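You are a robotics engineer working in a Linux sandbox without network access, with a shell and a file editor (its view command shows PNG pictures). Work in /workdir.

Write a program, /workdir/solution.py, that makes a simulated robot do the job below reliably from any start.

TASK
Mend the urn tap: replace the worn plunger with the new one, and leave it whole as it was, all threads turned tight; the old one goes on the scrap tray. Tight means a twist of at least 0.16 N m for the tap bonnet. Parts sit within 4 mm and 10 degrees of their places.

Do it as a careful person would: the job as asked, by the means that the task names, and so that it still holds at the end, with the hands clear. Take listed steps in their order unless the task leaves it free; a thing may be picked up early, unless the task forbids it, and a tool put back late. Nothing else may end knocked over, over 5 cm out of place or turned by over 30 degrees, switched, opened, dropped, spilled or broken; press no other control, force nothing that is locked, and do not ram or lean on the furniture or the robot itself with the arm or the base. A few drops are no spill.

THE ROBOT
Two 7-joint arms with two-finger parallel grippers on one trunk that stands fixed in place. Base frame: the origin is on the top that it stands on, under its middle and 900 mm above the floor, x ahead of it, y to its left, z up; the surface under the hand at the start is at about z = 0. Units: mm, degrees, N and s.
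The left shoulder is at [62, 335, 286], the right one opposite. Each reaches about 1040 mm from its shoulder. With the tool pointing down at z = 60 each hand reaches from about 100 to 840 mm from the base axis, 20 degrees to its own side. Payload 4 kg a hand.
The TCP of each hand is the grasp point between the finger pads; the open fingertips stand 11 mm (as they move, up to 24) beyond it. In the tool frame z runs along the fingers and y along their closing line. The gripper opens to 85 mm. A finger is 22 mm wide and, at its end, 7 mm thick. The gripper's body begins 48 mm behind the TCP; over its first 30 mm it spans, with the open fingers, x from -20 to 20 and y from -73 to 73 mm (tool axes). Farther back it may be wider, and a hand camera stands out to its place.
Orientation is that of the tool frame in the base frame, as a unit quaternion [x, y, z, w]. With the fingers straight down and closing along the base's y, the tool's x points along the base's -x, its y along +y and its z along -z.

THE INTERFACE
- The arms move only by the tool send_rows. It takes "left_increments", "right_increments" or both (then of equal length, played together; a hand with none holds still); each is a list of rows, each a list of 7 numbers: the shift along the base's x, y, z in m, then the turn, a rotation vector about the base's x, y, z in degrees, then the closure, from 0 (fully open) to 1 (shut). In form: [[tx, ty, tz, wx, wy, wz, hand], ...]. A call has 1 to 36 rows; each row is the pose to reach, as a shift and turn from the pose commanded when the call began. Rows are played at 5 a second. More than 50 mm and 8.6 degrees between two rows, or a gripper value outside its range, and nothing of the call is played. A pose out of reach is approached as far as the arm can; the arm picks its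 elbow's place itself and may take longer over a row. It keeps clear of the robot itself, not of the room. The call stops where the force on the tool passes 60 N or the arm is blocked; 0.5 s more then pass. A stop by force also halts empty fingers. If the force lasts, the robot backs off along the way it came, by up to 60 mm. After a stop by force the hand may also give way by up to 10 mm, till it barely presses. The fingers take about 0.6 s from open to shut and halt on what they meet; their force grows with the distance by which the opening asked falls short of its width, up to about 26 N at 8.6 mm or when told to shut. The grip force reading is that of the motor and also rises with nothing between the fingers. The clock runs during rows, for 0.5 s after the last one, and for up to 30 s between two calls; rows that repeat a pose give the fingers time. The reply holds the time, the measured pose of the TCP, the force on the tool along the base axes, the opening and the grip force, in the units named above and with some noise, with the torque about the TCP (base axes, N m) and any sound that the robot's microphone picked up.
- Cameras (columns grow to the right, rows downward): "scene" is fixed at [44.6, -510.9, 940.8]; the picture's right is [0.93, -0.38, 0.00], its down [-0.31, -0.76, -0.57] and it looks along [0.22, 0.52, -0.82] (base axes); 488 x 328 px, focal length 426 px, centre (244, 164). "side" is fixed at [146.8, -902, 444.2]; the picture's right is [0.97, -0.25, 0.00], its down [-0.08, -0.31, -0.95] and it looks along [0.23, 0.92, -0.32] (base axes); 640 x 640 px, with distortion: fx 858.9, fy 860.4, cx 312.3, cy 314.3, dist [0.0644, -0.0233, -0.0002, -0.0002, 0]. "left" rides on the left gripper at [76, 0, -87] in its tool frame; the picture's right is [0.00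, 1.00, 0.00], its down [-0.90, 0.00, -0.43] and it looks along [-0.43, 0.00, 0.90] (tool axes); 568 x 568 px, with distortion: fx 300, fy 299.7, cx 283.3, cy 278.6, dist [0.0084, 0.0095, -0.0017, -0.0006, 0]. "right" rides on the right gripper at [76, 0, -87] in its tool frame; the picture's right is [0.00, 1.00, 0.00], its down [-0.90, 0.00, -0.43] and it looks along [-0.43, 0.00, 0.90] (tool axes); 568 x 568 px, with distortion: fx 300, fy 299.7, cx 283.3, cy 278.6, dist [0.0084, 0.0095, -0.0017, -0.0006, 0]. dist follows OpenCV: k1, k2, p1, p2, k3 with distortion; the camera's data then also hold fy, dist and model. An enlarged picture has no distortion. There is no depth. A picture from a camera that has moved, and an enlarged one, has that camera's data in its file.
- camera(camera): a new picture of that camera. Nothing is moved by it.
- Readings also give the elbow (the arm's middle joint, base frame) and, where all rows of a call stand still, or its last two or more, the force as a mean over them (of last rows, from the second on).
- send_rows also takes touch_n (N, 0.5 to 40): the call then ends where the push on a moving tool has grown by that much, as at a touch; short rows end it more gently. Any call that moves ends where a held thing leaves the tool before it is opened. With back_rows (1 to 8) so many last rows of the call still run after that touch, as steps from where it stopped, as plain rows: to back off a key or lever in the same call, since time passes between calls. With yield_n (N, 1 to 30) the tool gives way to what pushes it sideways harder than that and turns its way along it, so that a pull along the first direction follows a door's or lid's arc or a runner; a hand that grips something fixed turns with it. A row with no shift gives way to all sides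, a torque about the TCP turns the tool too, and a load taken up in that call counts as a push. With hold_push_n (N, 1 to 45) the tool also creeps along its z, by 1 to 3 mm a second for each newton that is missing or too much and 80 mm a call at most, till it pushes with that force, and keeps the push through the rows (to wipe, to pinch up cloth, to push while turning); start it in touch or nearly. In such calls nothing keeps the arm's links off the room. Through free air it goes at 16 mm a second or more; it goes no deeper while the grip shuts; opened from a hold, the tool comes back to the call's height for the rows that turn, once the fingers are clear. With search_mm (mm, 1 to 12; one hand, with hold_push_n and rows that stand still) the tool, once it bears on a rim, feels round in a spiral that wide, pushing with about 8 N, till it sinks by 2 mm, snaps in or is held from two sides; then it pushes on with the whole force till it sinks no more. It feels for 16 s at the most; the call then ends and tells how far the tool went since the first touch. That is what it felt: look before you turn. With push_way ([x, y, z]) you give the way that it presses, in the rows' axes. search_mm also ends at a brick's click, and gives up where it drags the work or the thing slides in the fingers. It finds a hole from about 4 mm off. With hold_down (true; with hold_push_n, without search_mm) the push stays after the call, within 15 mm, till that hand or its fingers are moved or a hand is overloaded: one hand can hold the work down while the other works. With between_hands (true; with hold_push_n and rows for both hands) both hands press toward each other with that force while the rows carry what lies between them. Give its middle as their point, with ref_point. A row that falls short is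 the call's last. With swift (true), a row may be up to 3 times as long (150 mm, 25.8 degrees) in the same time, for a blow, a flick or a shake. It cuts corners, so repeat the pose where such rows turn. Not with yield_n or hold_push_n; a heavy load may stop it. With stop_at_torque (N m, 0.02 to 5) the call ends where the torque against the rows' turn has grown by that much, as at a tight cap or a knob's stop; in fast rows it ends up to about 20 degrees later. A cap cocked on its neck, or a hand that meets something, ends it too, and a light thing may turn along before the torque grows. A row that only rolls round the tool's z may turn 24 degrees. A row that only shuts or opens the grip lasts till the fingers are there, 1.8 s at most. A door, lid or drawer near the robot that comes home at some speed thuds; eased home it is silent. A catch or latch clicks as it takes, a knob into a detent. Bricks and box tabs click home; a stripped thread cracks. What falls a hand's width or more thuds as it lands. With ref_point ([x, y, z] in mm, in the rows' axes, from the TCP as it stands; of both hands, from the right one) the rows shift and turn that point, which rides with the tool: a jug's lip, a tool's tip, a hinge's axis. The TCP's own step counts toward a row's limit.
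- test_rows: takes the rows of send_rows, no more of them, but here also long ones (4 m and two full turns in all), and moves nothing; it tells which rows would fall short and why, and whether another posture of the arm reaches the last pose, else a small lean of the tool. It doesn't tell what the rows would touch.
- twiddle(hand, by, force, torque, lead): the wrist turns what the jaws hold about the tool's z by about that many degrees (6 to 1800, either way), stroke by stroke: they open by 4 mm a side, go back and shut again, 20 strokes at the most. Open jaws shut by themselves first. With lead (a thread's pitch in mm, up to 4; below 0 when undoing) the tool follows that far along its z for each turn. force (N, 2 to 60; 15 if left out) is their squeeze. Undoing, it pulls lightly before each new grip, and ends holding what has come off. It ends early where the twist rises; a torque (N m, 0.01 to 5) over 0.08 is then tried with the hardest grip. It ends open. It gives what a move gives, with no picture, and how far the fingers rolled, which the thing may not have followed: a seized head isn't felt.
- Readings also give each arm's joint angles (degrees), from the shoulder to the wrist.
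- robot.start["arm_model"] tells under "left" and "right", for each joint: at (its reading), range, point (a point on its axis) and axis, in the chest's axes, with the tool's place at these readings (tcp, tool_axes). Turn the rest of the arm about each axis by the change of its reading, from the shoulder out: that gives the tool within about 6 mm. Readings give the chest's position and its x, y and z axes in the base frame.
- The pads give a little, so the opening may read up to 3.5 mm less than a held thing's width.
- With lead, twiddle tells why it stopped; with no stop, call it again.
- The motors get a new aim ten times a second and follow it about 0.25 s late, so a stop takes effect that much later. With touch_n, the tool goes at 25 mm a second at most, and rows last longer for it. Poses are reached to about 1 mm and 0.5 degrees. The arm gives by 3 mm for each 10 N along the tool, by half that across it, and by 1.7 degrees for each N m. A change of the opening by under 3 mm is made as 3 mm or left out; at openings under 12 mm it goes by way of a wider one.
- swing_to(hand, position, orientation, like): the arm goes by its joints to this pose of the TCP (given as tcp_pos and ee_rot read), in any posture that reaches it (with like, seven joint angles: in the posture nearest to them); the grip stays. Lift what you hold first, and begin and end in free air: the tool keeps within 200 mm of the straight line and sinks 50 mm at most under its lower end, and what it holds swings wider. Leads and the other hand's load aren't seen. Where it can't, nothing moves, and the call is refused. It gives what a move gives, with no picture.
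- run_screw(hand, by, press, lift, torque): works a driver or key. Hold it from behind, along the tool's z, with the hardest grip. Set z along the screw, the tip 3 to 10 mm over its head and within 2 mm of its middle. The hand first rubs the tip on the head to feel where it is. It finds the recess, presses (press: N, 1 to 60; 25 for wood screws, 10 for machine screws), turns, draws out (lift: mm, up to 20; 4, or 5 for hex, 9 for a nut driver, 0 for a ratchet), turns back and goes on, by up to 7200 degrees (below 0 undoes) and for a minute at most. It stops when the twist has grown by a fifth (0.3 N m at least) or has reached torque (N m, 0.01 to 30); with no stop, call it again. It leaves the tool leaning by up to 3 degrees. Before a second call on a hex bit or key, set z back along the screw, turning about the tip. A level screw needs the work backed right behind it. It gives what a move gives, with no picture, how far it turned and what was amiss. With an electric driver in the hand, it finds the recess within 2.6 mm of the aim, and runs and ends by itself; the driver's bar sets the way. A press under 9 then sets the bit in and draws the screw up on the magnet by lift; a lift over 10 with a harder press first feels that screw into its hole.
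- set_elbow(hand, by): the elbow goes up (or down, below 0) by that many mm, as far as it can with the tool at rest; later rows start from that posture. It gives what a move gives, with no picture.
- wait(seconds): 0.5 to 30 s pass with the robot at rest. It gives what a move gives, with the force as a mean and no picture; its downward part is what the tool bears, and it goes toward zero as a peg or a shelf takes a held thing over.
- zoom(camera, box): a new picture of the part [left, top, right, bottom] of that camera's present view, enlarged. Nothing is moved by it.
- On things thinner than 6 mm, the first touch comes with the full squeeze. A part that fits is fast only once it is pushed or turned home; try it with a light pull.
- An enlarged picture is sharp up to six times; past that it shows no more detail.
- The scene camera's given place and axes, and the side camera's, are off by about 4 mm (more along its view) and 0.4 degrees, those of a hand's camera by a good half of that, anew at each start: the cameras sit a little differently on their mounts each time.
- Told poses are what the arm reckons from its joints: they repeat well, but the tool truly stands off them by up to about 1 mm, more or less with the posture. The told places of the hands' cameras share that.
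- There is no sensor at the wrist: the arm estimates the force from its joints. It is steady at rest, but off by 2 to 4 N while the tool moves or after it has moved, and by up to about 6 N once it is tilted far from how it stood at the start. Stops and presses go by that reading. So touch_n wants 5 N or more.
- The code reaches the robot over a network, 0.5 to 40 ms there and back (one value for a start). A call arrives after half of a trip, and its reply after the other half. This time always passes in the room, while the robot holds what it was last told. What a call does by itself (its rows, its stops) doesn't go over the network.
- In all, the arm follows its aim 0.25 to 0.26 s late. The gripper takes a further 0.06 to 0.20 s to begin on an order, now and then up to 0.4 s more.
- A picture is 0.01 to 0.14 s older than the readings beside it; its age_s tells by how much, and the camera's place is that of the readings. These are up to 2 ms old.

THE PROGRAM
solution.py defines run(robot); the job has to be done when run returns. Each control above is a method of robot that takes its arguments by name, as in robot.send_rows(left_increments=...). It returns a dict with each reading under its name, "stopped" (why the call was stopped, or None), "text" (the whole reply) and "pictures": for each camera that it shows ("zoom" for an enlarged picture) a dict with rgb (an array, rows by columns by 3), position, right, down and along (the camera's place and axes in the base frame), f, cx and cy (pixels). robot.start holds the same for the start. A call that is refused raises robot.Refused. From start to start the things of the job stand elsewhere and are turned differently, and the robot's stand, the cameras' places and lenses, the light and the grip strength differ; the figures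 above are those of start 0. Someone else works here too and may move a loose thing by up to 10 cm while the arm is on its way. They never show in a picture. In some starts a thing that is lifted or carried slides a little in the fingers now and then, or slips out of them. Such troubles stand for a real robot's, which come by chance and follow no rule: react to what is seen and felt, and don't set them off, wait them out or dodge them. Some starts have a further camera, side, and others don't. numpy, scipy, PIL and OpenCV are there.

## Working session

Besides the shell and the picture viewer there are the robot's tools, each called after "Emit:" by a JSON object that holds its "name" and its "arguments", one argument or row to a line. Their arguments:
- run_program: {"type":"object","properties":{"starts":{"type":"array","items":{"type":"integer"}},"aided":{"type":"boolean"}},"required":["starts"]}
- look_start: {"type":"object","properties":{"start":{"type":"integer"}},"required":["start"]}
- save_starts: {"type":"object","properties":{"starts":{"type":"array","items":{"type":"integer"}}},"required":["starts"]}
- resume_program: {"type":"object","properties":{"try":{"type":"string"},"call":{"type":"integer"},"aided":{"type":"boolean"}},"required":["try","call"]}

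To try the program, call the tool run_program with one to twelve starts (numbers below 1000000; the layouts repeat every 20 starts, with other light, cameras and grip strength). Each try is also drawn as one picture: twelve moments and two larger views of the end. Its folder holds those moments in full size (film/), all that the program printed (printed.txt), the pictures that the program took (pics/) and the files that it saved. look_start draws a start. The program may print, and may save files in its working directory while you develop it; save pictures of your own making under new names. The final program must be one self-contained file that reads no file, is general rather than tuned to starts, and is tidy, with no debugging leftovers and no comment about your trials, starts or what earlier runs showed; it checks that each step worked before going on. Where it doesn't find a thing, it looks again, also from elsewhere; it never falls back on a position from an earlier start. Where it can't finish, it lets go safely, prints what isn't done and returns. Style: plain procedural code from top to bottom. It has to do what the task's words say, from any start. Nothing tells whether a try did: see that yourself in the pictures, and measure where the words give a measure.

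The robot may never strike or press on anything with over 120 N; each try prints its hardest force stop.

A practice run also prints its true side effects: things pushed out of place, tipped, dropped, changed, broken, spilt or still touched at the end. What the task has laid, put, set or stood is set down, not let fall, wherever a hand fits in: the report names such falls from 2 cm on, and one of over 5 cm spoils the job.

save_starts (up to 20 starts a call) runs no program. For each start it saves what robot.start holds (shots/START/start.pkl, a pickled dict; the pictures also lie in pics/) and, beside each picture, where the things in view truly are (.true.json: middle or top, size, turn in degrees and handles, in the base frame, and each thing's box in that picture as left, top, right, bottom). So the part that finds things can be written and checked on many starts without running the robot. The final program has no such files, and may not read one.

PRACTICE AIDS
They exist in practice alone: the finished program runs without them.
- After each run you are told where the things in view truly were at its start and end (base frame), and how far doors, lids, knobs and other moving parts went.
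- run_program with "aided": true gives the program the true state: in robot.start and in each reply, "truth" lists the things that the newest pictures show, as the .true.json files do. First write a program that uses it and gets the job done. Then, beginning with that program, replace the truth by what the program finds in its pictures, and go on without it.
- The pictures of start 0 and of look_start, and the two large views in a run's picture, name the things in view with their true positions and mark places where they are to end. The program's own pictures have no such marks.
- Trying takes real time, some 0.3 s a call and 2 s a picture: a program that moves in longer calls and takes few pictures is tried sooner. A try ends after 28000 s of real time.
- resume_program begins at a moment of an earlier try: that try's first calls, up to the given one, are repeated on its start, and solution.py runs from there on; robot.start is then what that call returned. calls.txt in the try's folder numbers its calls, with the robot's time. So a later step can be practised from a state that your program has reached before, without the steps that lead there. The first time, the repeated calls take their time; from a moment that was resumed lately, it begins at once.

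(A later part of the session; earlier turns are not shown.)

```bash
cd /workdir && ls && cat mk.sh && wc -l core.py
```

```text
__pycache__
body.py
chk.py
core.py
dev.py
dev_bad.py
dev_drop.py
dev_flip.py
dev_move.py
dev_res.py
dev_slip.py
ds.py
exp1.py
exp2.py
lg.sh
lib.py
mk.sh
mkres.py
mont.py
pics
runs
shots
solution.py
start0
t1.py
t10.py
t11.py
t12.py
t13.py
t14.py
t15.py
t16.py
t17.py
t18.py
t19.py
t2.py
t20.py
t21.py
t22.py
t23.py
t24.py
t25.py
t26.py
t27.py
t28.py
t29.py
t3.py
t30.py
t31.py
t4.py
t40.py
t41.py
t42.py
t43.py
t44.py
t45.py
t46.py
t47.py
t48.py
t49.py
t5.py
t6.py
t7.py
t8.py
t9.py
tmp
vis.py
#!/bin/bash
# no argument: the clean program; else the clean program with these dev files appended
cat core.py "$@" > solution.py && python3 -m py_compile solution.py && wc -l core.py
1254 core.py
```

```bash
cd /workdir && sed -n 1,430p core.py
```

```text
"""Mends the urn tap: takes out bonnet, spring and worn plunger, fits the new plunger and puts the tap together again.

Lengths are in mm and angles in degrees. A pose of the tool is (position, matrix of its axes).
The place of a round thing is (foot, axis), and a hold is such a place in the tool's frame.
"""
import math
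from types import SimpleNamespace

import cv2
import numpy as np
from scipy.optimize import least_squares
from scipy.spatial.transform import Rotation

UP = np.array([0.0, 0.0, 1.0])
SIDE = {'left': 1, 'right': -1}
UPPER_ARM = 421
FOREARM = 314.5
WRIST_LENGTH = 309.5
CAMERA_AT = np.array([76.0, 0.0, -87.0])
CAMERA_AXES = np.array([[0.0, 1.0, 0.0], [-0.9028, 0.0, -0.43], [-0.43, 0.0, 0.9028]])
VIEWPOINTS = [(330, 0, 380), (300, 170, 400), (300, -170, 400)]
CELL = 2.0
TABLE = np.stack(np.meshgrid(np.arange(0, 700, CELL), np.arange(-600, 600, CELL), [0.0], indexing='ij'), -1)[:, :, 0]
THREAD_PITCH = 2.5
THREAD_LENGTH = 1080
THREAD_TOP = 97.5
STROKE = 170
TIGHTENING_TORQUE = 0.3
TRAY_FLOOR = 4
TAP_PLATE = 19
STANDING_UP = -40
LONGEST_SLIDE = 20
NUDGES = np.array([(0, 0, 0), (0, 0, 0), (1, 0, 0), (-1, 0, 0), (0, 1, 0), (0, -1, 0)])

# Upright cylinders (x, y, radius, top): the robot's own in the base frame, the tap's from its neck toward its bracket.
ROBOT_FIXTURES = [(0, 0, 80, 140), (0, 0, 45, 900), (62, 335, 85, 500), (62, -335, 85, 500)]
TAP_FIXTURES = ([(0, 0, 18, 95), (28, 0, 11, 90), (45, 0, 11, 90), (66, 0, 14, 97)]
                + [(58, y, 4, 100) for y in range(-24, 25, 8)]
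                + [(x, y, 12, TAP_PLATE) for x in range(-33, 64, 16) for y in range(-56, 57, 16)])

# Measured from the foot along the axis. Tubes (inner radius, outer radius, from, to) are what hides other things;
# rings (radius, height) and flanks (radius, from, to) are the edges that pictures show; rough flanks are less exact.
# A part is gripped at the height grip, or lying at one of its waists, where it is width wide.
# In the tap its foot sits at the height seat.
PLUNGER = SimpleNamespace(
    tubes=[(0, 11.1, 4.2, 21.7), (0, 4.8, 21, 70.4), (0, 3.4, 70, 71.7)],
    rings=[(11.4, 4.2), (11.4, 22), (5.05, 70.6), (3.7, 72)], flanks=[(11.4, 4.2, 22), (5.05, 23, 70)],
    radius=11.5, length=72, grip=69, waists=(42, 60), width=10, seat=66)
SHAPES = {
    'worn plunger': PLUNGER,
    'new plunger': PLUNGER,
    'spring': SimpleNamespace(
        tubes=[(0, 8.4, 0, 32.5)], rings=[(9.7, 1), (8.7, 2.5), (8.7, 33)], flanks=[(9.7, 1, 33)],
        radius=9.7, length=34, grip=39, waists=(21,), width=19.5, seat=88),
    'bonnet': SimpleNamespace(
        tubes=[(0, 20.7, 1, 52), (0, 16.7, 51, 55.7), (0, 5.5, 55, 90)],
        rings=[(21.3, 1), (21, 52), (17, 56)], flanks=[(21, 31, 52)], rough_flanks=[(21.4, 2, 30), (6, 60, 88)],
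        radius=21.7, length=90, grip=50, waists=(38,), width=42, seat=90),
    'neck': SimpleNamespace(
        tubes=[(12.7, 15.7, 60, 98.5), (13.7, 15.7, 98, 99.7)],
        rings=[(16, 100), (13.4, 100), (12.4, 99), (12.3, 90.6)], flanks=[], radius=18, length=100, seat=0),
    'holder': SimpleNamespace(tubes=[(13, 18, 0, 14)], radius=18, length=14),
}

state = SimpleNamespace()


class Mishap(Exception):
    """A step did not work out, and may be tried again."""


class Unfinished(Exception):
    """The job cannot be finished."""


# Geometry

def unit(vectors):
    return vectors / np.maximum(np.linalg.norm(vectors, axis=-1, keepdims=True), 1e-9)


def turn(rotation_vector):
    return Rotation.from_rotvec(rotation_vector, degrees=True).as_matrix()


def turn_between(first, second):
    return Rotation.from_matrix(second @ first.T).as_rotvec(degrees=True)


def wrap(angle, period=360):
    return (angle + period / 2) % period - period / 2


def apart(first, second):
    return np.linalg.norm(first[..., :2] - second[..., :2], axis=-1)


def at_height(point, height):
    return np.array([point[0], point[1], height], float)


def direction(heading, pitch=0):
    heading, pitch = math.radians(heading), math.radians(pitch)
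    return np.array([math.cos(heading) * math.cos(pitch), math.sin(heading) * math.cos(pitch), math.sin(pitch)])


def azimuth(way):
    return math.degrees(math.atan2(way[1], way[0]))


def upright(axis):
    return axis[2] > 0.9


def middle_of(name):
    foot, axis = state.places[name]
    return foot + SHAPES[name].length / 2 * axis


def facing(heading):
    """The tool's axes with the fingers straight down and the camera toward the heading."""
    return turn(heading * UP) @ np.diag([1.0, -1.0, -1.0])


def heading_of(tool):
    return math.degrees(math.atan2(tool[0, 1], -tool[1, 1]))


def grid(reach, step):
    ticks = np.arange(-reach, reach + 1e-6, step)
    return np.stack(np.meshgrid(ticks, ticks, [0.0]), -1).reshape(-1, 3)


def fingertip(gap):
    return math.sqrt(57.15 ** 2 - (gap / 2 - 5.3) ** 2) - 32.8


# Pictures

def project(pic, points):
    x, y, depth = np.moveaxis((points - pic['position']) @ pic['axes'].T, -1, 0)
    x, y = x / np.maximum(depth, 1), y / np.maximum(depth, 1)
    if 'dist' in pic:
        k1, k2, p1, p2, k3 = pic['dist']
        r2 = x * x + y * y
        gain = 1 + r2 * (k1 + r2 * (k2 + r2 * k3))
        x, y = x * gain + 2 * p1 * x * y + p2 * (r2 + 2 * x * x), y * gain + p1 * (r2 + 2 * y * y) + 2 * p2 * x * y
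    return np.stack([pic['cx'] + pic['f'] * x, pic['cy'] + pic.get('fy', pic['f']) * y], -1)


def pixels_per_mm(pic, point):
    return pic['f'] / np.linalg.norm(point - pic['position'])


def sample(image, pixels):
    flat = pixels.reshape(-1, pixels.shape[-2], 2).astype(np.float32)
    values = cv2.remap(image, flat[..., 0], flat[..., 1], cv2.INTER_LINEAR, borderMode=cv2.BORDER_REPLICATE)
    return values.reshape(pixels.shape[:-1] + image.shape[2:])


def prepare(pic, hand, gap):
    """Adds the tool's pose to a hand camera's picture, and corrects the camera's place."""
    shift, tilt = state.mounts[hand]
    tool = np.array([pic['right'], pic['down'], pic['along']]).T @ CAMERA_AXES
    tcp = pic['position'] - tool @ CAMERA_AT
    return dict(pic, tool=tool, tcp=tcp, gap=gap, position=tcp + tool @ (CAMERA_AT + shift),
                axes=CAMERA_AXES @ (tool @ turn(tilt)).T, log=np.log(pic['rgb'].astype(np.float32) + 25))


def look(robot, centre=None, reach=0):
    """A picture from the working hand: the whole view, or enlarged around a point."""
    note(robot.wait(seconds=0.5))
    hand, (position, tool) = state.hand, tool_pose()
    if centre is None:
        pic = robot.camera(camera=hand)['pictures'][hand]
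    else:
        view = dict(robot.start['pictures'][hand], position=position + tool @ CAMERA_AT, axes=CAMERA_AXES @ tool.T)
        size = np.array(view['rgb'].shape[1::-1])
        depth = max((centre - view['position']) @ view['axes'][2], 1)
        half = int(np.clip(reach * view['f'] / depth, 48, size.min() / 2))
        middle = np.clip(project(view, centre), half, size - half).astype(int)
        pic = robot.zoom(camera=hand, box=np.r_[middle - half, middle + half].tolist())['pictures']['zoom']
    pic = prepare(pic, hand, reading('finger_gap'))
    state.bias[hand] = pic['tcp'] - reading('tcp_pos')
    return pic


def is_red(rgb):
    red, green, blue = np.moveaxis(rgb.astype(float), -1, 0)
    return red > 1.8 * np.maximum(green, blue) + 10


def is_green(rgb):
    red, green, blue = np.moveaxis(rgb.astype(float), -1, 0)
    return green > 1.2 * np.maximum(red, blue) + 5


def is_orange(rgb):
    red, green, blue = np.moveaxis(rgb.astype(float), -1, 0)
    return (red > 1.3 * green + 5) & (green > 1.35 * blue + 5)


def in_tubes(name, foot, axis, points):
    along = (points - foot) @ axis
    off = np.linalg.norm(points - foot - along[..., None] * axis, axis=-1)
    return np.any([(off >= inner) & (off < outer) & (along > low) & (along < high)
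                   for inner, outer, low, high in SHAPES[name].tubes], 0)


def in_view(pic, points):
    """Which points lie in the picture and not behind the gripper."""
    pixels = project(pic, points)
    shown = ((pixels > 3) & (pixels < np.array(pic['rgb'].shape[1::-1]) - 4)).all(-1)
    rays = unit(pic['position'] - points) @ pic['tool']
    lens, half, tip = (pic['position'] - pic['tcp']) @ pic['tool'], pic['gap'] / 2, fingertip(pic['gap'])
    ranges = np.linalg.norm(pic['position'] - points, axis=-1)
    for distance in np.arange(60, 160, 3):
        x, y, z = np.moveaxis(lens - distance * rays, -1, 0)
        x, y = abs(x), abs(y)
        pads = (x < 12) & (y > half - 1.2) & (y < half + 14) & (z < tip + 1)
        links = (x < 21) & (y > half - 1.2) & (y < 75) & (z < tip - 36)
        body = (x < 38) & (y < 75) & (z < -47)
        shown &= ~((pads | links | body) & (distance < ranges))
    return shown


def outline(pic, name, foot, axis, spacing=1.0, alone=False):
    """The points of a thing's edges that the picture can show, their pixels, and the edges' normals there."""
    shape, towards = SHAPES[name], pic['position'] - foot
    front = towards - (towards @ axis) * axis
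    distance, front = np.linalg.norm(front), unit(front)
    side = np.cross(axis, front)
    points, ways = [], []
    for radius, height in shape.rings:
        angles = np.linspace(0, 2 * np.pi, max(12, int(2 * np.pi * radius / spacing)), endpoint=False)
        angles = angles[abs(np.sin(angles)) * distance < 0.88 * np.linalg.norm(towards), None]
        points.append(foot + height * axis + radius * (np.cos(angles) * front + np.sin(angles) * side))
        ways.append(np.cos(angles) * side - np.sin(angles) * front)
    for radius, low, high in shape.flanks + ([] if upright(axis) else vars(shape).get('rough_flanks', [])):
        heights = np.arange(low + 1, high, 1.5 * spacing)[:, None]
        for sign in (-1, 1) if distance > 1.3 * radius else ():
            out = radius / distance * front + sign * math.sqrt(1 - (radius / distance) ** 2) * side
            points.append(foot + heights * axis + radius * out)
            ways.append(np.tile(axis, (len(heights), 1)))
    points, ways = np.vstack(points), np.vstack(ways)
    rays = points[:, None] + unit(pic['position'] - points)[:, None] * np.geomspace(0.8, 130, 60)[:, None]
    shown = ~in_tubes(name, foot, axis, rays).any(1)
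    if not alone:
        shown &= in_view(pic, points)
        for other in state.places.keys() - {name}:
            shown &= ~in_tubes(other, *state.places[other], rays).any(1)
    points, pixels = points[shown], project(pic, points[shown])
    return points, pixels, unit(project(pic, points + 0.1 * ways[shown]) - pixels)[:, ::-1] * [1, -1]


def canvas(pic, name, foot, axis):
    """The image in which a thing's edges are sought: a lying spring has none, but shows as a patch of fine stripes."""
    if name != 'spring' or upright(axis):
        return 'log'
    if 'stripes' not in pic:
        grey, scale = pic['log'].mean(2), pixels_per_mm(pic, foot)
        fine = abs(cv2.GaussianBlur(grey, (0, 0), 0.4 * scale) - cv2.GaussianBlur(grey, (0, 0), 1.2 * scale))
        disc = cv2.getStructuringElement(cv2.MORPH_ELLIPSE, (int(9 * scale) | 1,) * 2)
        fine = cv2.morphologyEx(cv2.GaussianBlur(fine, (0, 0), 1.2 * scale), cv2.MORPH_OPEN, disc)
        pic['stripes'] = np.dstack([10 * np.clip(fine, 0.04, 0.08)] * 3)
    return 'stripes'


def edge_field(pic, layer, sigma):
    """The edges' normals in an image of a picture, with doubled angles, so that dark to light equals light to dark."""
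    if (layer, sigma) not in pic:
        smooth = cv2.GaussianBlur(pic[layer], (0, 0), sigma)
        across, down = cv2.Sobel(smooth, -1, 1, 0, scale=sigma / 8), cv2.Sobel(smooth, -1, 0, 1, scale=sigma / 8)
        xx, yy, xy = (across * across).sum(2), (down * down).sum(2), (across * down).sum(2)
        pic[layer, sigma] = np.dstack([xx - yy, 2 * xy]) / (xx + yy + 0.03 ** 2)[..., None]
    return pic[layer, sigma]


def scan(pic, name, foot, axis, shifts, blur, alone=False):
    """For each shift of a thing, how well its outline runs along an enlarged picture's edges (up to 1)."""
    points, _, normals = outline(pic, name, foot, axis, 3.0 if alone else 2.0, alone)
    if len(points) < 12:
        return np.zeros(len(shifts))
    field = edge_field(pic, canvas(pic, name, foot, axis), max(1, round(blur * pixels_per_mm(pic, foot))))
    unshifted = np.float32(pic['axes'] @ (points - pic['position']).T)
    x, y, depth = unshifted[:, None] + np.float32(pic['axes'] @ shifts.T)[..., None]
    f, cx, cy = np.float32([pic['f'], pic['cx'], pic['cy']])
    edges = cv2.remap(field, cx + f * x / depth, cy + f * y / depth, cv2.INTER_LINEAR)
    doubled = np.stack([normals[:, 0] ** 2 - normals[:, 1] ** 2, 2 * normals[:, 0] * normals[:, 1]], 1)
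    return edges.reshape(len(shifts), -1) @ np.float32(doubled).ravel() / len(points)


def nearest_edges(image, pixels, normals, width):
    """How far along its normal the nearest strong edge lies from each pixel, and how strong it is."""
    steps = np.arange(-math.ceil(width) - 1, math.ceil(width) + 1.1, 0.5)
    lines, tangents = pixels[:, None] + steps[:, None] * normals[:, None], normals[:, None, ::-1] * [1, -1]
    profiles = np.mean([sample(image, lines + along * tangents) for along in (-3, -1.5, 0, 1.5, 3)], 0)
    slopes = np.linalg.norm(profiles[:, 2:] - profiles[:, :-2], axis=-1)
    before, here, after = slopes[:, :-2], slopes[:, 1:-1], slopes[:, 2:]
    strengths = here * ((here >= before) & (here > after))
    offsets = steps[2:-2] + np.clip(0.25 * (before - after) / np.minimum(before - 2 * here + after, -1e-9), -0.25, 0.25)
    best = np.arange(len(pixels)), np.argmax(np.sqrt(strengths) * np.exp(-0.8 * (offsets / width) ** 2), 1)
    return offsets[best], strengths[best]


def fit(pic, name, foot, axis, spread, frame=np.eye(3)):
    """Moves a thing's outline onto the picture's edges; gives its place and the share of the outline that is seen.

    The spread is how far it is expected to be off: along the frame's three axes, then about them.
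    """
    image, spread, half = cv2.GaussianBlur(pic['log'], (0, 0), 1.0), np.array(spread, float), SHAPES[name].length / 2
    first_middle, first_axis, change, share = foot + half * axis, axis, np.zeros(6), 0.0
    for width in (2.0, 1.2, 0.7, 0.5, 0.4):
        points, pixels, normals = outline(pic, name, foot, axis)
        if len(points) < 20:
            return foot, axis, 0.0
        scale = pic['f'] / np.linalg.norm(points - pic['position'], axis=1).mean()
        offsets, strengths = nearest_edges(image, pixels, normals, max(2.0, width * scale))
        motions = list(frame.T) + [np.cross(np.radians(way), points - foot - half * axis) for way in frame.T]
        drifts = [((project(pic, points + 0.1 * motion) - pixels) * normals).sum(1) / 0.1 for motion in motions]
        slopes, noise, step = np.stack(drifts, 1) * spread, max(0.7, 0.25 * width * scale), np.zeros(6)
        for _ in range(6):
            weighted = slopes.T * np.minimum(strengths / 0.03, 1) / (noise ** 2 + (offsets - slopes @ step) ** 2) / 4
            step = np.linalg.solve(weighted @ slopes + np.eye(6), weighted @ offsets - change)
        change += step
        axis = turn(frame @ (change * spread)[3:]) @ first_axis
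        foot = first_middle + frame @ (change * spread)[:3] - half * axis
        share = np.mean((abs(offsets - slopes @ step) < max(1.2, 0.3 * scale)) & (strengths > 0.012))
    return foot, axis, share


def patches(pic, colour, height, least, most):
    """The corners of whole patches of a colour, taken to lie at that height, with an area between least and most."""
    cells = TABLE + height * UP
    mask = colour(sample(pic['rgb'], project(pic, cells))) & in_view(pic, cells)
    outlines = cv2.findContours(cv2.morphologyEx(mask.astype(np.uint8), cv2.MORPH_CLOSE, np.ones((3, 3))),
                                cv2.RETR_EXTERNAL, cv2.CHAIN_APPROX_SIMPLE)[0]
    boxes = [cv2.minAreaRect(TABLE[line[:, 0, 1], line[:, 0, 0], :2].astype(np.float32)) for line in outlines]
    found = [np.c_[cv2.boxPoints(box), [height] * 4] for box in boxes if least < box[1][0] * box[1][1] < most]
    return [corners for corners in found
            if in_view(pic, 0.55 * (corners + np.roll(corners, 1, 0)) - 0.1 * corners.mean(0)).all()]


def busy_cells(pic):
    """Which cells of the table show something else than its bare top, and which cells are seen at all."""
    smooth = cv2.GaussianBlur(pic['log'], (0, 0), 1.2)
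    steep = np.hypot(cv2.Sobel(smooth, -1, 1, 0), cv2.Sobel(smooth, -1, 0, 1)).max(2) > 0.2
    busy = steep | is_green(pic['rgb']) | is_red(pic['rgb'])
    seen = in_view(pic, TABLE)
    return (sample(busy.astype(np.float32), project(pic, TABLE)) > 0.3) & seen, seen


# Moving the working hand

def note(reply):
    """Takes in the readings of a reply; a held part has moved with the tool, unless it has left the fingers."""
    heading = heading_of(tool_pose()[1])
    state.readings.update(reply)
    if state.held:
        name, (position, tool) = state.held, tool_pose()
        state.places[name] = position + tool @ state.hold[0], tool @ state.hold[1]
        state.lever += wrap(heading_of(tool) - heading) if name == 'bonnet' else 0
        if reading('finger_gap') < 0.6 * SHAPES[name].width or 'left the tool' in (reply['stopped'] or ''):
            state.held = None
            raise Mishap('the %s is no longer in the fingers' % name)
    return reply


def reading(name):
    return np.array(state.readings[state.hand + '_' + name], float)


def tool_pose():
    return reading('tcp_pos') + state.bias[state.hand], Rotation.from_quat(reading('ee_rot')).as_matrix()


def shoulder(hand):
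    return np.array([62.0, 335.0 * SIDE[hand], 286.0])


def bearing(hand, point):
    return azimuth(point - shoulder(hand))


def play(robot, poses, **options):
    """Leads the tool through the poses, one a row; False if it was stopped on the way."""
    for first in range(0, len(poses), 20):
        start, tool = tool_pose()
        rows = [[*(position - start) / 1000, *turn_between(tool, axes), 1 - state.opening / 85]
                for position, axes in poses[first:first + 20]]
        if note(robot.send_rows(**{state.hand + '_increments': np.array(rows).tolist()}, **options))['stopped']:
            return False
    return True


def line(position, tool, step):
    """The poses on a straight way to a pose; the wrist turns the way round that keeps it within its range."""
    start, first = tool_pose()
    middle = bearing(state.hand, (start + position) / 2)
    spin = wrap(heading_of(tool) - middle) - wrap(heading_of(first) - middle)
    if abs(wrap(spin)) < 30:
        spin = wrap(spin)
    rest = turn_between(first, turn(-spin * UP) @ tool)
    count = math.ceil(max(np.linalg.norm(position - start) / step, math.hypot(spin, np.linalg.norm(rest)) / 7.5, 0.1))
    return [(start + share * (position - start), turn(share * spin * UP) @ turn(share * rest) @ first)
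            for share in np.arange(1, count + 1) / count]


def move(robot, position, tool=None, step=35):
    """Goes straight through free air, and checks that the tool got there."""
    tool = tool_pose()[1] if tool is None else tool
    for _ in range(3):
        if not play(robot, line(position, tool, step)):
            raise Mishap('the hand was stopped on its way')
        if max(np.linalg.norm(position - tool_pose()[0]), np.linalg.norm(turn_between(tool, tool_pose()[1]))) < 3:
            return
    raise Mishap('the hand does not reach there')


def feel(robot, position, force, step=4):
    """Goes slowly straight to a position; True if it met that much force before it got there."""
    return not play(robot, line(position, tool_pose()[1], step), touch_n=force)


def lift(robot, by):
    """Goes slowly straight up; what drags on the tool may keep it a little short."""
    position, tool = tool_pose()
    if not play(robot, line(position + by * UP, tool, 6)):
        raise Mishap('the hand was stopped as it lifted')
```

```bash
cd /workdir && sed -n 431,860p core.py
```

```text
def set_fingers(robot, opening):
    state.opening = opening
    play(robot, [tool_pose()] * 2)


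def cruise_height():
    """The height of the tool at which the fingers and what they hold pass over everything."""
    tops = [100] + [foot[2] + SHAPES[name].length for name, (foot, _) in state.places.items() if name != state.held]
    return max(tops) + 25 + (max(np.linalg.norm(state.hold[0]), 25) if state.held else 25)


def travel(robot, position, tool):
    """Goes up and across, and feels its way down again."""
    start, height = tool_pose()[0], cruise_height()
    if apart(start, position) > 30 or np.linalg.norm(turn_between(tool, tool_pose()[1])) > 10:
        if start[2] < height - 2:
            move(robot, at_height(start, height), step=25)
        if position[2] < height - 2:
            move(robot, at_height(position, height), tool)
    if position[2] < min(height, tool_pose()[0][2]) - 15 and feel(robot, position, 15, step=5):
        raise Mishap('the hand met something on its way down')
    move(robot, position, tool)


def park(robot):
    aside = np.array([290.0, 590.0 * SIDE[state.hand], 380.0])
    travel(robot, aside, facing(bearing(state.hand, aside)))


def take_over(robot, hand):
    if hand != state.hand:
        park(robot)
        state.hand = hand


def swing(robot, joints):
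    """Takes the working arm by its joints to about these angles."""
    model = robot.start['arm_model'][state.hand]
    position, tool = np.array(model['tcp']), np.array(model['tool_axes']).T
    for point, axis, change in zip(model['point'][::-1], model['axis'][::-1], np.subtract(joints, model['at'])[::-1]):
        rotation = turn(change * np.array(axis))
        position, tool = point + rotation @ (position - point), rotation @ tool
    note(robot.swing_to(hand=state.hand, position=(position + robot.start['chest position']).tolist(),
                        orientation=Rotation.from_matrix(tool).as_quat().tolist(), like=np.array(joints).tolist()))


def straighten(robot):
    """Brings the working arm from wherever it is into a plain posture at its side.

    A wrist that is bent over backward is turned over on the way, with the tool in line with the forearm.
    """
    side, (start, tool) = SIDE[state.hand], tool_pose()
    play(robot, line(at_height(start, max(start[2], 380)), tool, 35))
    play(robot, line(np.array([360, side * max(side * start[1], 250), 400]), tool, 35))
    joints = reading('joint angles')
    if joints[5] < 0:
        unbent, unwound = [0, -25, 0, 125, joints[4], 20, joints[6]], [0, -25, 0, 125, 0, 20, 0]
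        for stage in np.vstack([np.linspace(joints, unbent, 5)[1:], np.linspace(unbent, unwound, 5)[1:]]):
            swing(robot, stage)
    swing(robot, [-13, -4, 0, 97, 0, 87, 13])


def clear_arms(robot):
    """Straightens both arms, the outer one first, and leaves the work to the left one."""
    for hand in sorted(SIDE, key=lambda hand: -SIDE[hand] * robot.start[hand + '_tcp_pos'][1]):
        state.hand = hand
        straighten(robot)
        if hand == 'right':
            park(robot)
    state.hand = 'left'


# Choosing grips and spots

def pose_for(hold, foot, axis, heading):
    """The tool's pose, about toward the heading, that brings a part held in this way to a place."""
    way = facing(heading) @ hold[1]
    across = np.cross(way, axis)
    tool = turn(unit(across) * math.degrees(math.atan2(np.linalg.norm(across), way @ axis))) @ facing(heading)
    return foot - tool @ hold[0], tool


def obstacles(name):
    """Upright cylinders (x, y, radius, top) around everything but the named part."""
    tap, axes = state.places['neck'][0], turn(state.bracket * UP)
    found = ROBOT_FIXTURES + [(*(tap + axes @ (x, y, 0))[:2], radius, top) for x, y, radius, top in TAP_FIXTURES]
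    for other, (foot, axis) in state.places.items():
        for _, radius, low, high in SHAPES[other].tubes if other != name else ():
            for point in foot + np.linspace(low, high, 4)[:, None] * axis:
                found.append((*point[:2], radius, point[2] + radius * (1 - abs(axis[2]))))
    for corners, height in state.trays.values():
        for first, second in zip(corners, np.roll(corners, 1, 0)):
            found += [(*point[:2], 3, height) for point in np.linspace(first, second, 20)]
    return np.array(found)


def hand_points(opening):
    """Points on the outside of the fingers, the gripper, its camera and the wrist, in the tool's frame."""
    half, tip = opening / 2, fingertip(opening)
    rings = [(11, half, tip), (11, half + 8, tip), (11, half + 14, 0), (20, half + 30, -15), (20, half + 32, -48),
             (38, 0, -50), (30, 45, -80), (35, 35, -130), (35, 35, -200), (40, 40, -300)]
    points = [(sx * x, sy * y, z) for x, y, z in rings for sx in (-1, 0, 1) for sy in (-1, 1)]
    return np.array(points + [(x, y, z) for x, z in ((60, -78), (98, -65), (105, -110)) for y in (-24, 0, 24)])


def opening_for(name, axis):
    return SHAPES[name].width + (20 if upright(axis) else 13)


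def arm_points(hand, position, tool):
    """Points along the forearm and the wrist's link, with the elbow as high as it goes."""
    wrist = position - WRIST_LENGTH * tool[:, 2]
    span, way = np.linalg.norm(wrist - shoulder(hand)), unit(wrist - shoulder(hand))
    along = min((span ** 2 + UPPER_ARM ** 2 - FOREARM ** 2) / (2 * span), UPPER_ARM)
    elbow = shoulder(hand) + along * way + math.sqrt(UPPER_ARM ** 2 - along ** 2) * unit(UP - way[2] * way)
    return np.linspace(elbow, wrist, 7), np.linspace(wrist, position, 7)[:4]


def reach_strain(hand, position, tool):
    """How near a pose is to the ends of the arm's joints, to a wrist bent backward, the trunk and the other arm."""
    elbow, wrist = arm_points(hand, position, tool)[0][[0, -1]]
    span, tilt = np.linalg.norm(wrist - shoulder(hand)), np.linalg.norm(tool[:2, 2])
    twist = abs(wrap(heading_of(tool) - bearing(hand, wrist)))
    bend = math.degrees(math.acos(unit(wrist - elbow) @ tool[:, 2]))
    inward = unit(np.cross(np.cross(elbow - shoulder(hand), wrist - elbow), wrist - elbow)) @ tool[:, 2]
    short = max(0, 280 - span, span - 700, 3 * (bend - 98),
                130 + 130 * tilt - np.linalg.norm(wrist[:2]), 560 * tilt - 330 - SIDE[hand] * wrist[1])
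    out_of_reach = short > 25 or twist > 150 - 55 * tilt
    return short / 10 + (twist / 90) ** 2 + 40 * max(0, 0.3 - inward) + 100 * out_of_reach


def strain(hand, pose, opening, around):
    """How awkward a pose and the way down to it are: under 10 is fine, over 100 is out of reach or collides."""
    position, tool = pose
    points, arm = position + hand_points(opening) @ tool.T, np.vstack(arm_points(hand, *pose))
    beside = apart(points[:, None], around) - around[:, 2]
    room = np.maximum(beside, points[:, 2:] - around[:, 3]).min()
    hand_over_clutter = (apart(points[points[:, 2] < 300, None], state.clutter) < 25).any()
    arm_over_clutter = (apart(arm[(arm[:, 2] < 345) & (apart(arm, position) > 110), None], state.clutter) < 75).any()
    reach = max(reach_strain(hand, point, tool) for point in (position, at_height(position, max(position[2], 215))))
    tightness = max(0, 15 - room) / 2 + (room < -4) * (84 - 4 * room)
    return reach + tightness + 30 * hand_over_clutter + 200 * arm_over_clutter


def doubt():
    """A chance addition to a strain, which grows with mishaps so that another way gets its turn."""
    return 4 * min(state.mishaps, 4) * state.chance.random()


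def best_pose(hand, name, hold, foot, axis, headings=range(0, 360, 15)):
    """The least awkward pose that has a part at a place, and its strain; over a lying part the hand may cant."""
    if upright(axis):
        options = [(pose_for(hold, foot, axis, heading), 0) for heading in headings]
    else:
        position, tool = pose_for(hold, foot, axis, azimuth(axis) + (0 if hold[1][0] > 0 else 180))
        options = [((foot + turn(cant * axis) @ (position - foot), turn(cant * axis) @ tool), 2 * abs(cant))
                   for cant in (0, -10, 10)]
    around, opening = obstacles(name), opening_for(name, axis)
    return min(((pose, cost + strain(hand, pose, opening, around) + doubt()) for pose, cost in options),
               key=lambda option: option[1])


def lean_of(hold):
    return math.degrees(math.atan2(hold[1][0], -hold[1][2]))


def upright_hold(name, lean):
    axis = direction(0, lean - 90)
    return -SHAPES[name].grip * axis, axis


def lying_hold(name, lean, waist):
    """A hold on a lying part, with the fingers' lowest corner under its axis."""
    axis, up = direction(0, lean - 90), -np.sign(lean) * direction(0, lean)
    corner = np.array([-11 * np.sign(round(up[0], 3)), 0, fingertip(SHAPES[name].width)])
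    return corner + max(7, SHAPES[name].radius - 7) * up - waist * axis, axis


def free_spots(name):
    """Bare spots on the table near the tap, with room for the hand around them; the best comes first."""
    room = CELL * cv2.distanceTransform(state.bare.astype(np.uint8), cv2.DIST_L2, 5)
    for other in state.places.keys() - {name}:
        room = np.minimum(room, apart(TABLE, middle_of(other)) - (75 if other == 'neck' else 45))
    for x, y, radius, _ in ROBOT_FIXTURES:
        room = np.minimum(room, apart(TABLE, np.array([x, y, 0])) - radius)
    merit = np.where(room > 35, np.minimum(room, 70) - 0.12 * apart(TABLE, state.places['neck'][0]), -np.inf)
    spots = []
    while len(spots) < 6 and merit.max() > -np.inf:
        spots.append(TABLE.reshape(-1, 3)[merit.argmax()])
        merit[apart(TABLE, spots[-1]) < 70] = -np.inf
    if not spots:
        raise Mishap('there is no free spot for the %s' % name)
    return spots


def next_stop(goal, hold):
    """Where a part held in this way goes next: one that was lying is first stood up on the table."""
    return 'table' if goal == 'tap' and abs(lean_of(hold)) > 32 else goal


def seat_of(name):
    return at_height(state.places['neck'][0], SHAPES[name].seat)


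def spots_for(name, stop):
    if stop == 'table':
        return free_spots(name)
    return [seat_of(name) if stop == 'tap' else at_height(state.trays['scrap'][0].mean(0), TRAY_FLOOR)]


def best_place(hand, name, hold, spots):
    """The best place on one of the spots, and its strain: upright if the hold allows, else ready to be stood up."""
    if abs(lean_of(hold)) < 65:
        options = [((spot, UP), 2 * rank + best_pose(hand, name, hold, spot, UP)[1]) for rank, spot in enumerate(spots)]
        return min(options, key=lambda option: option[1])
    shape, options = SHAPES[name], []
    later = lying_hold(name, STANDING_UP, shape.waists[0])
    standing_up = {other: 15 + best_place(other, name, later, spots)[1] for other in SIDE}
    for rank, spot in enumerate(spots):
        for way in map(direction, range(0, 360, 20)):
            place = spot + shape.radius * UP - shape.length / 2 * way, way
            cost = 2 * rank + best_pose(hand, name, hold, *place)[1]
            if spot[2] == 0:
                cost += min(best_pose(other, name, later, *place)[1] + standing_up[other] for other in SIDE)
            options.append((place, cost))
    return min(options, key=lambda option: option[1])


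def choose_grip(name, goal):
    """The hand and the hold that suit both where a part is and where it is to go."""
    if upright(state.places[name][1]):
        holds = [(upright_hold(name, lean), abs(lean) / 6) for lean in (0, -12, 12, -24, 24)]
    else:
        holds = [(lying_hold(name, lean, waist), waist / 20 + max(0, abs(lean) - 90) / 2)
                 for lean in (STANDING_UP, -90, 90, -110, 110) for waist in SHAPES[name].waists]
    spots = spots_for(name, next_stop(goal, holds[0][0]))
    limit = min(100 + 12 * state.mishaps, 150)
    best, least = None, 2 * limit
    for hand in SIDE:
        for hold, cost in holds:
            cost += best_pose(hand, name, hold, *state.places[name])[1] + (hand != state.hand) + doubt()
            if cost < min(least, limit):
                cost += best_place(hand, name, hold, spots)[1]
                if cost < least:
                    best, least = (hand, hold), cost
    if best is None:
        raise Mishap('no hand can get at the %s' % name)
    return best


# Finding things

def in_tap(name):
    foot = state.places[name][0]
    return foot[2] > 55 and apart(foot, state.places['neck'][0]) < 6


def on_tray(tray, point):
    corners = state.trays[tray][0][:, :2].astype(np.float32)
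    return cv2.pointPolygonTest(corners, point[:2].tolist(), False) > 0


def relocate(name, foot, axis):
    """Notes a thing's new place; what stands on the same axis has moved with it."""
    old = state.places[name][0]
    for other, place in state.places.items():
        if other != name and other != state.held and apart(place[0], old) < 5:
            state.places[other] = place[0] + at_height(foot - old, 0), place[1]
    state.places[name] = foot, axis


def match(pic, name, reach, depth):
    """Fits an upright thing into a picture, within reach of its place; gives its foot, or None if it is not there."""
    foot, before, step = state.places[name][0], dict(state.places), float(np.clip(reach / 30, 0.5, 1.5))
    shifts = grid(reach, step)
    scores = scan(pic, name, foot, UP, shifts, step)
    relocate(name, foot + shifts[scores.argmax()], UP)
    foot, _, share = fit(pic, name, *state.places[name], [2, 2, depth, 0.1, 0.1, 0.1])
    state.places = before
    return foot if share + scores.max() > 1.0 else None


def sight(robot, name, reach=8, depth=0.2):
    """Looks for a thing within reach of its last place and corrects that; False if it is not there."""
    shape, (foot, axis) = SHAPES[name], state.places[name]
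    heights = [height for _, height in shape.rings]
    extent = shape.radius + reach + (0.5 - 0.3 * axis[2]) * shape.length
    pic = look(robot, foot + (min(heights) + max(heights)) / 2 * axis, extent)
    if not upright(axis):
        score, foot, axis = refine([pic], name, middle_of(name), axis)
        if score > 0.35:
            state.places[name] = foot, axis
        return score > 0.35
    seen = match(pic, name, reach, depth)
    if seen is not None:
        relocate(name, at_height(seen, foot[2]), UP)
    return seen is not None


def match_in_hand(pic, name, foot, axis, sway):
    """Fits a held part into a picture; it may have slid, and less likely shifted or swung on the pads by up to sway."""
    closing, pads, found = pic['tool'][:, 1], pic['tcp'] + 10 * pic['tool'][:, 2], []
    aside, slide = np.mgrid[-sway:sway + 1, -25:25:0.5].reshape(2, -1)
    shifts = np.outer(aside, np.cross(closing, UP)) + np.outer(slide, UP)
    for swing in np.arange(-1.5 * sway, 1.5 * sway + 1):
        swung, way = pads + turn(3 * swing * closing) @ (foot - pads), turn(3 * swing * closing) @ axis
        scores = scan(pic, name, swung, way, shifts, 0.6) - 0.004 * abs(slide) - 0.06 * np.sqrt(abs(aside) + abs(swing))
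        found.append((scores.max(), swung + shifts[scores.argmax()], way))
    _, foot, axis = max(found, key=lambda guess: guess[0])
    return fit(pic, name, foot, axis, [0.5, 0.4, 2, 0.3, 1.5, 0.1], pic['tool'])


def sight_in_hand(robot, sway=8):
    """Measures how the part sits in the fingers; False if that is not clear.

    The spring, whose coils all look alike, is left to touch.
    """
    name = state.held
    if name == 'spring':
        return True
    pic = look(robot, middle_of(name), SHAPES[name].radius + 0.4 * SHAPES[name].length + 10)
    foot, axis, share = match_in_hand(pic, name, *state.places[name], sway)
    if share > 0.5:
        state.places[name] = foot, axis
        state.hold = (foot - pic['tcp']) @ pic['tool'], axis @ pic['tool']
    return share > 0.7


def over_scrap_tray(robot, name):
    """Whether the tray's red floor shows all around a part."""
    pic, cells = look(robot), at_height(middle_of(name), TRAY_FLOOR) + grid(40, 2)
    rays = np.linspace(cells, pic['position'], 100)
    shown = in_view(pic, cells) & ~in_tubes(name, *state.places[name], rays).any(0)
    return (is_red(sample(pic['rgb'], project(pic, cells))) & shown).sum() > 0.8 * shown.sum()


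def survey(robot, viewpoint):
    """Takes in the trays, the bare table and whatever else stands on it, from above."""
    travel(robot, np.array(viewpoint, float), facing(0))
    pic = look(robot)
    for tray, colour, height, area in (('scrap', is_red, 30, 130 * 140), ('spares', is_green, 18, 120 * 100)):
        for corners in patches(pic, colour, height / 2, 0.8 * area, 1.5 * area):
            state.trays[tray] = corners, height
    state.busy, seen = busy_cells(pic)
    state.bare = seen & ~state.busy
    return pic


def note_clutter():
    """Marks what was seen far from the things of the job as something of unknown height."""
    known = [middle_of(name) for name in state.places] + [corners.mean(0) for corners, _ in state.trays.values()]
    cells = TABLE[::10, ::10][cv2.blur(state.busy.astype(np.float32), (10, 10))[::10, ::10] > 0.15]
    state.clutter = cells[apart(cells[:, None], np.array(known)).min(1) > 135]


def find_things(robot):
    """Finds the tap by its bonnet's red lever, the scrap tray, and the new plunger on the spares tray."""
    state.places = {}
    for viewpoint in VIEWPOINTS:
        pic = survey(robot, viewpoint)
        levers = [corners.mean(0) for corners in patches(pic, is_red, 168, 80, 1200)]
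        for lever in sorted(levers, key=np.linalg.norm):
            if 'bonnet' not in state.places:
                state.places['bonnet'] = at_height(lever, SHAPES['bonnet'].seat), UP
                if not sight(robot, 'bonnet', 15, depth=4):
                    del state.places['bonnet']
        if 'spares' in state.trays and 'holder' not in state.places:
            middle = at_height(state.trays['spares'][0].mean(0), TRAY_FLOOR)
            state.places['holder'] = state.places['new plunger'] = middle, UP
            if not sight(robot, 'new plunger', 40, depth=4):
                del state.places['holder'], state.places['new plunger']
        if {'bonnet', 'scrap', 'spares'} <= {*state.places, *state.trays} and 'holder' in state.places:
            break
    if not {'bonnet', 'scrap'} <= {*state.places, *state.trays}:
        raise Mishap('the tap or the scrap tray is not to be seen')
    for name, height in (('neck', 0), ('worn plunger', PLUNGER.seat), ('spring', SHAPES['spring'].seat)):
        state.places[name] = at_height(state.places['bonnet'][0], height), UP
    if 'new plunger' not in state.places:
        near = state.trays['spares'][0].mean(0) if 'spares' in state.trays else middle_of('neck')
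        state.places['new plunger'] = at_height(near, TRAY_FLOOR), UP
        search(robot, 'new plunger')
    note_clutter()


def best_shift(pics, name, middle, axis, shifts, blur):
    """The shift at which a part agrees best with several pictures, away from the other parts: (score, middle, axis)."""
    foot = middle - SHAPES[name].length / 2 * axis
    scores = np.mean([scan(pic, name, foot, axis, shifts, blur, alone=True) for pic in pics], 0)
    for other in state.places.keys() - {name, 'neck', 'holder'}:
        if not in_tap(other) and other != state.held:
            scores *= apart(middle + shifts, middle_of(other)) > 18
    return scores.max() - (0 if upright(axis) else 0.1 * abs(axis[2])), middle + shifts[scores.argmax()], axis


def guesses(pics, name, centre):
    """The likeliest ways in which a part lies, leans or stands around a point."""
    shape, found = SHAPES[name], []
    for heading in np.arange(0, 360, 7.5) if name != 'neck' else ():
        for rise, pitch in ((0, -4), (TAP_PLATE, -4), (10, -25), (10, 20)):
            middle = at_height(centre, shape.radius + rise)
            found.append(best_shift(pics, name, middle, direction(heading, pitch), grid(130, 2.5), 1.3))
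    for spot in centre + grid(104, 52):
        for floor in (2, TAP_PLATE, 66, 79, 92) if name != 'neck' else (0,):
            found.append(best_shift(pics, name, at_height(spot, floor + shape.length / 2), UP, grid(26, 2), 1.3))
    distinct = []
    for _, middle, axis in sorted(found, key=lambda guess: -guess[0]):
        if all(np.linalg.norm(middle - other) > 12 or axis @ way < 0.9 for other, way in distinct):
            distinct.append((middle, axis))
    return distinct[:12]


def refine(pics, name, middle, axis):
    """Improves a guess in ever smaller steps, with several pictures also in height and slope: (score, foot, axis)."""
    levels, dips = (range(-3, 4), (-4.5, 0, 4.5)) if len(pics) > 1 else ([0], [0])
    for step, blur in ((2, 1.3), (1, 0.8), (0.5, 0.8)):
        shifts = np.vstack([grid(3 * step, step) + level * step * UP for level in levels])
        heading, pitch = azimuth(axis), math.degrees(math.asin(axis[2]))
        axes = [direction(heading + step * swing, pitch + step * dip) for swing in (-3, 0, 3) for dip in dips]
        found = [best_shift(pics, name, middle, way, shifts, blur) for way in ([UP] if upright(axis) else axes)]
        score, middle, axis = max(found, key=lambda guess: guess[0])
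    foot = middle - SHAPES[name].length / 2 * axis
    if 'plunger' in name and foot[2] < 55:
        orange = np.mean([is_orange(sample(pic['rgb'], project(pic, foot + 16 * axis + grid(8, 2)))) for pic in pics])
        score *= (orange > 0.12) == (name == 'worn plunger')
    return score, foot, axis


def settle(name, foot, axis):
    """Notes a place that was worked out from afar, put right by what the thing must be resting on."""
```

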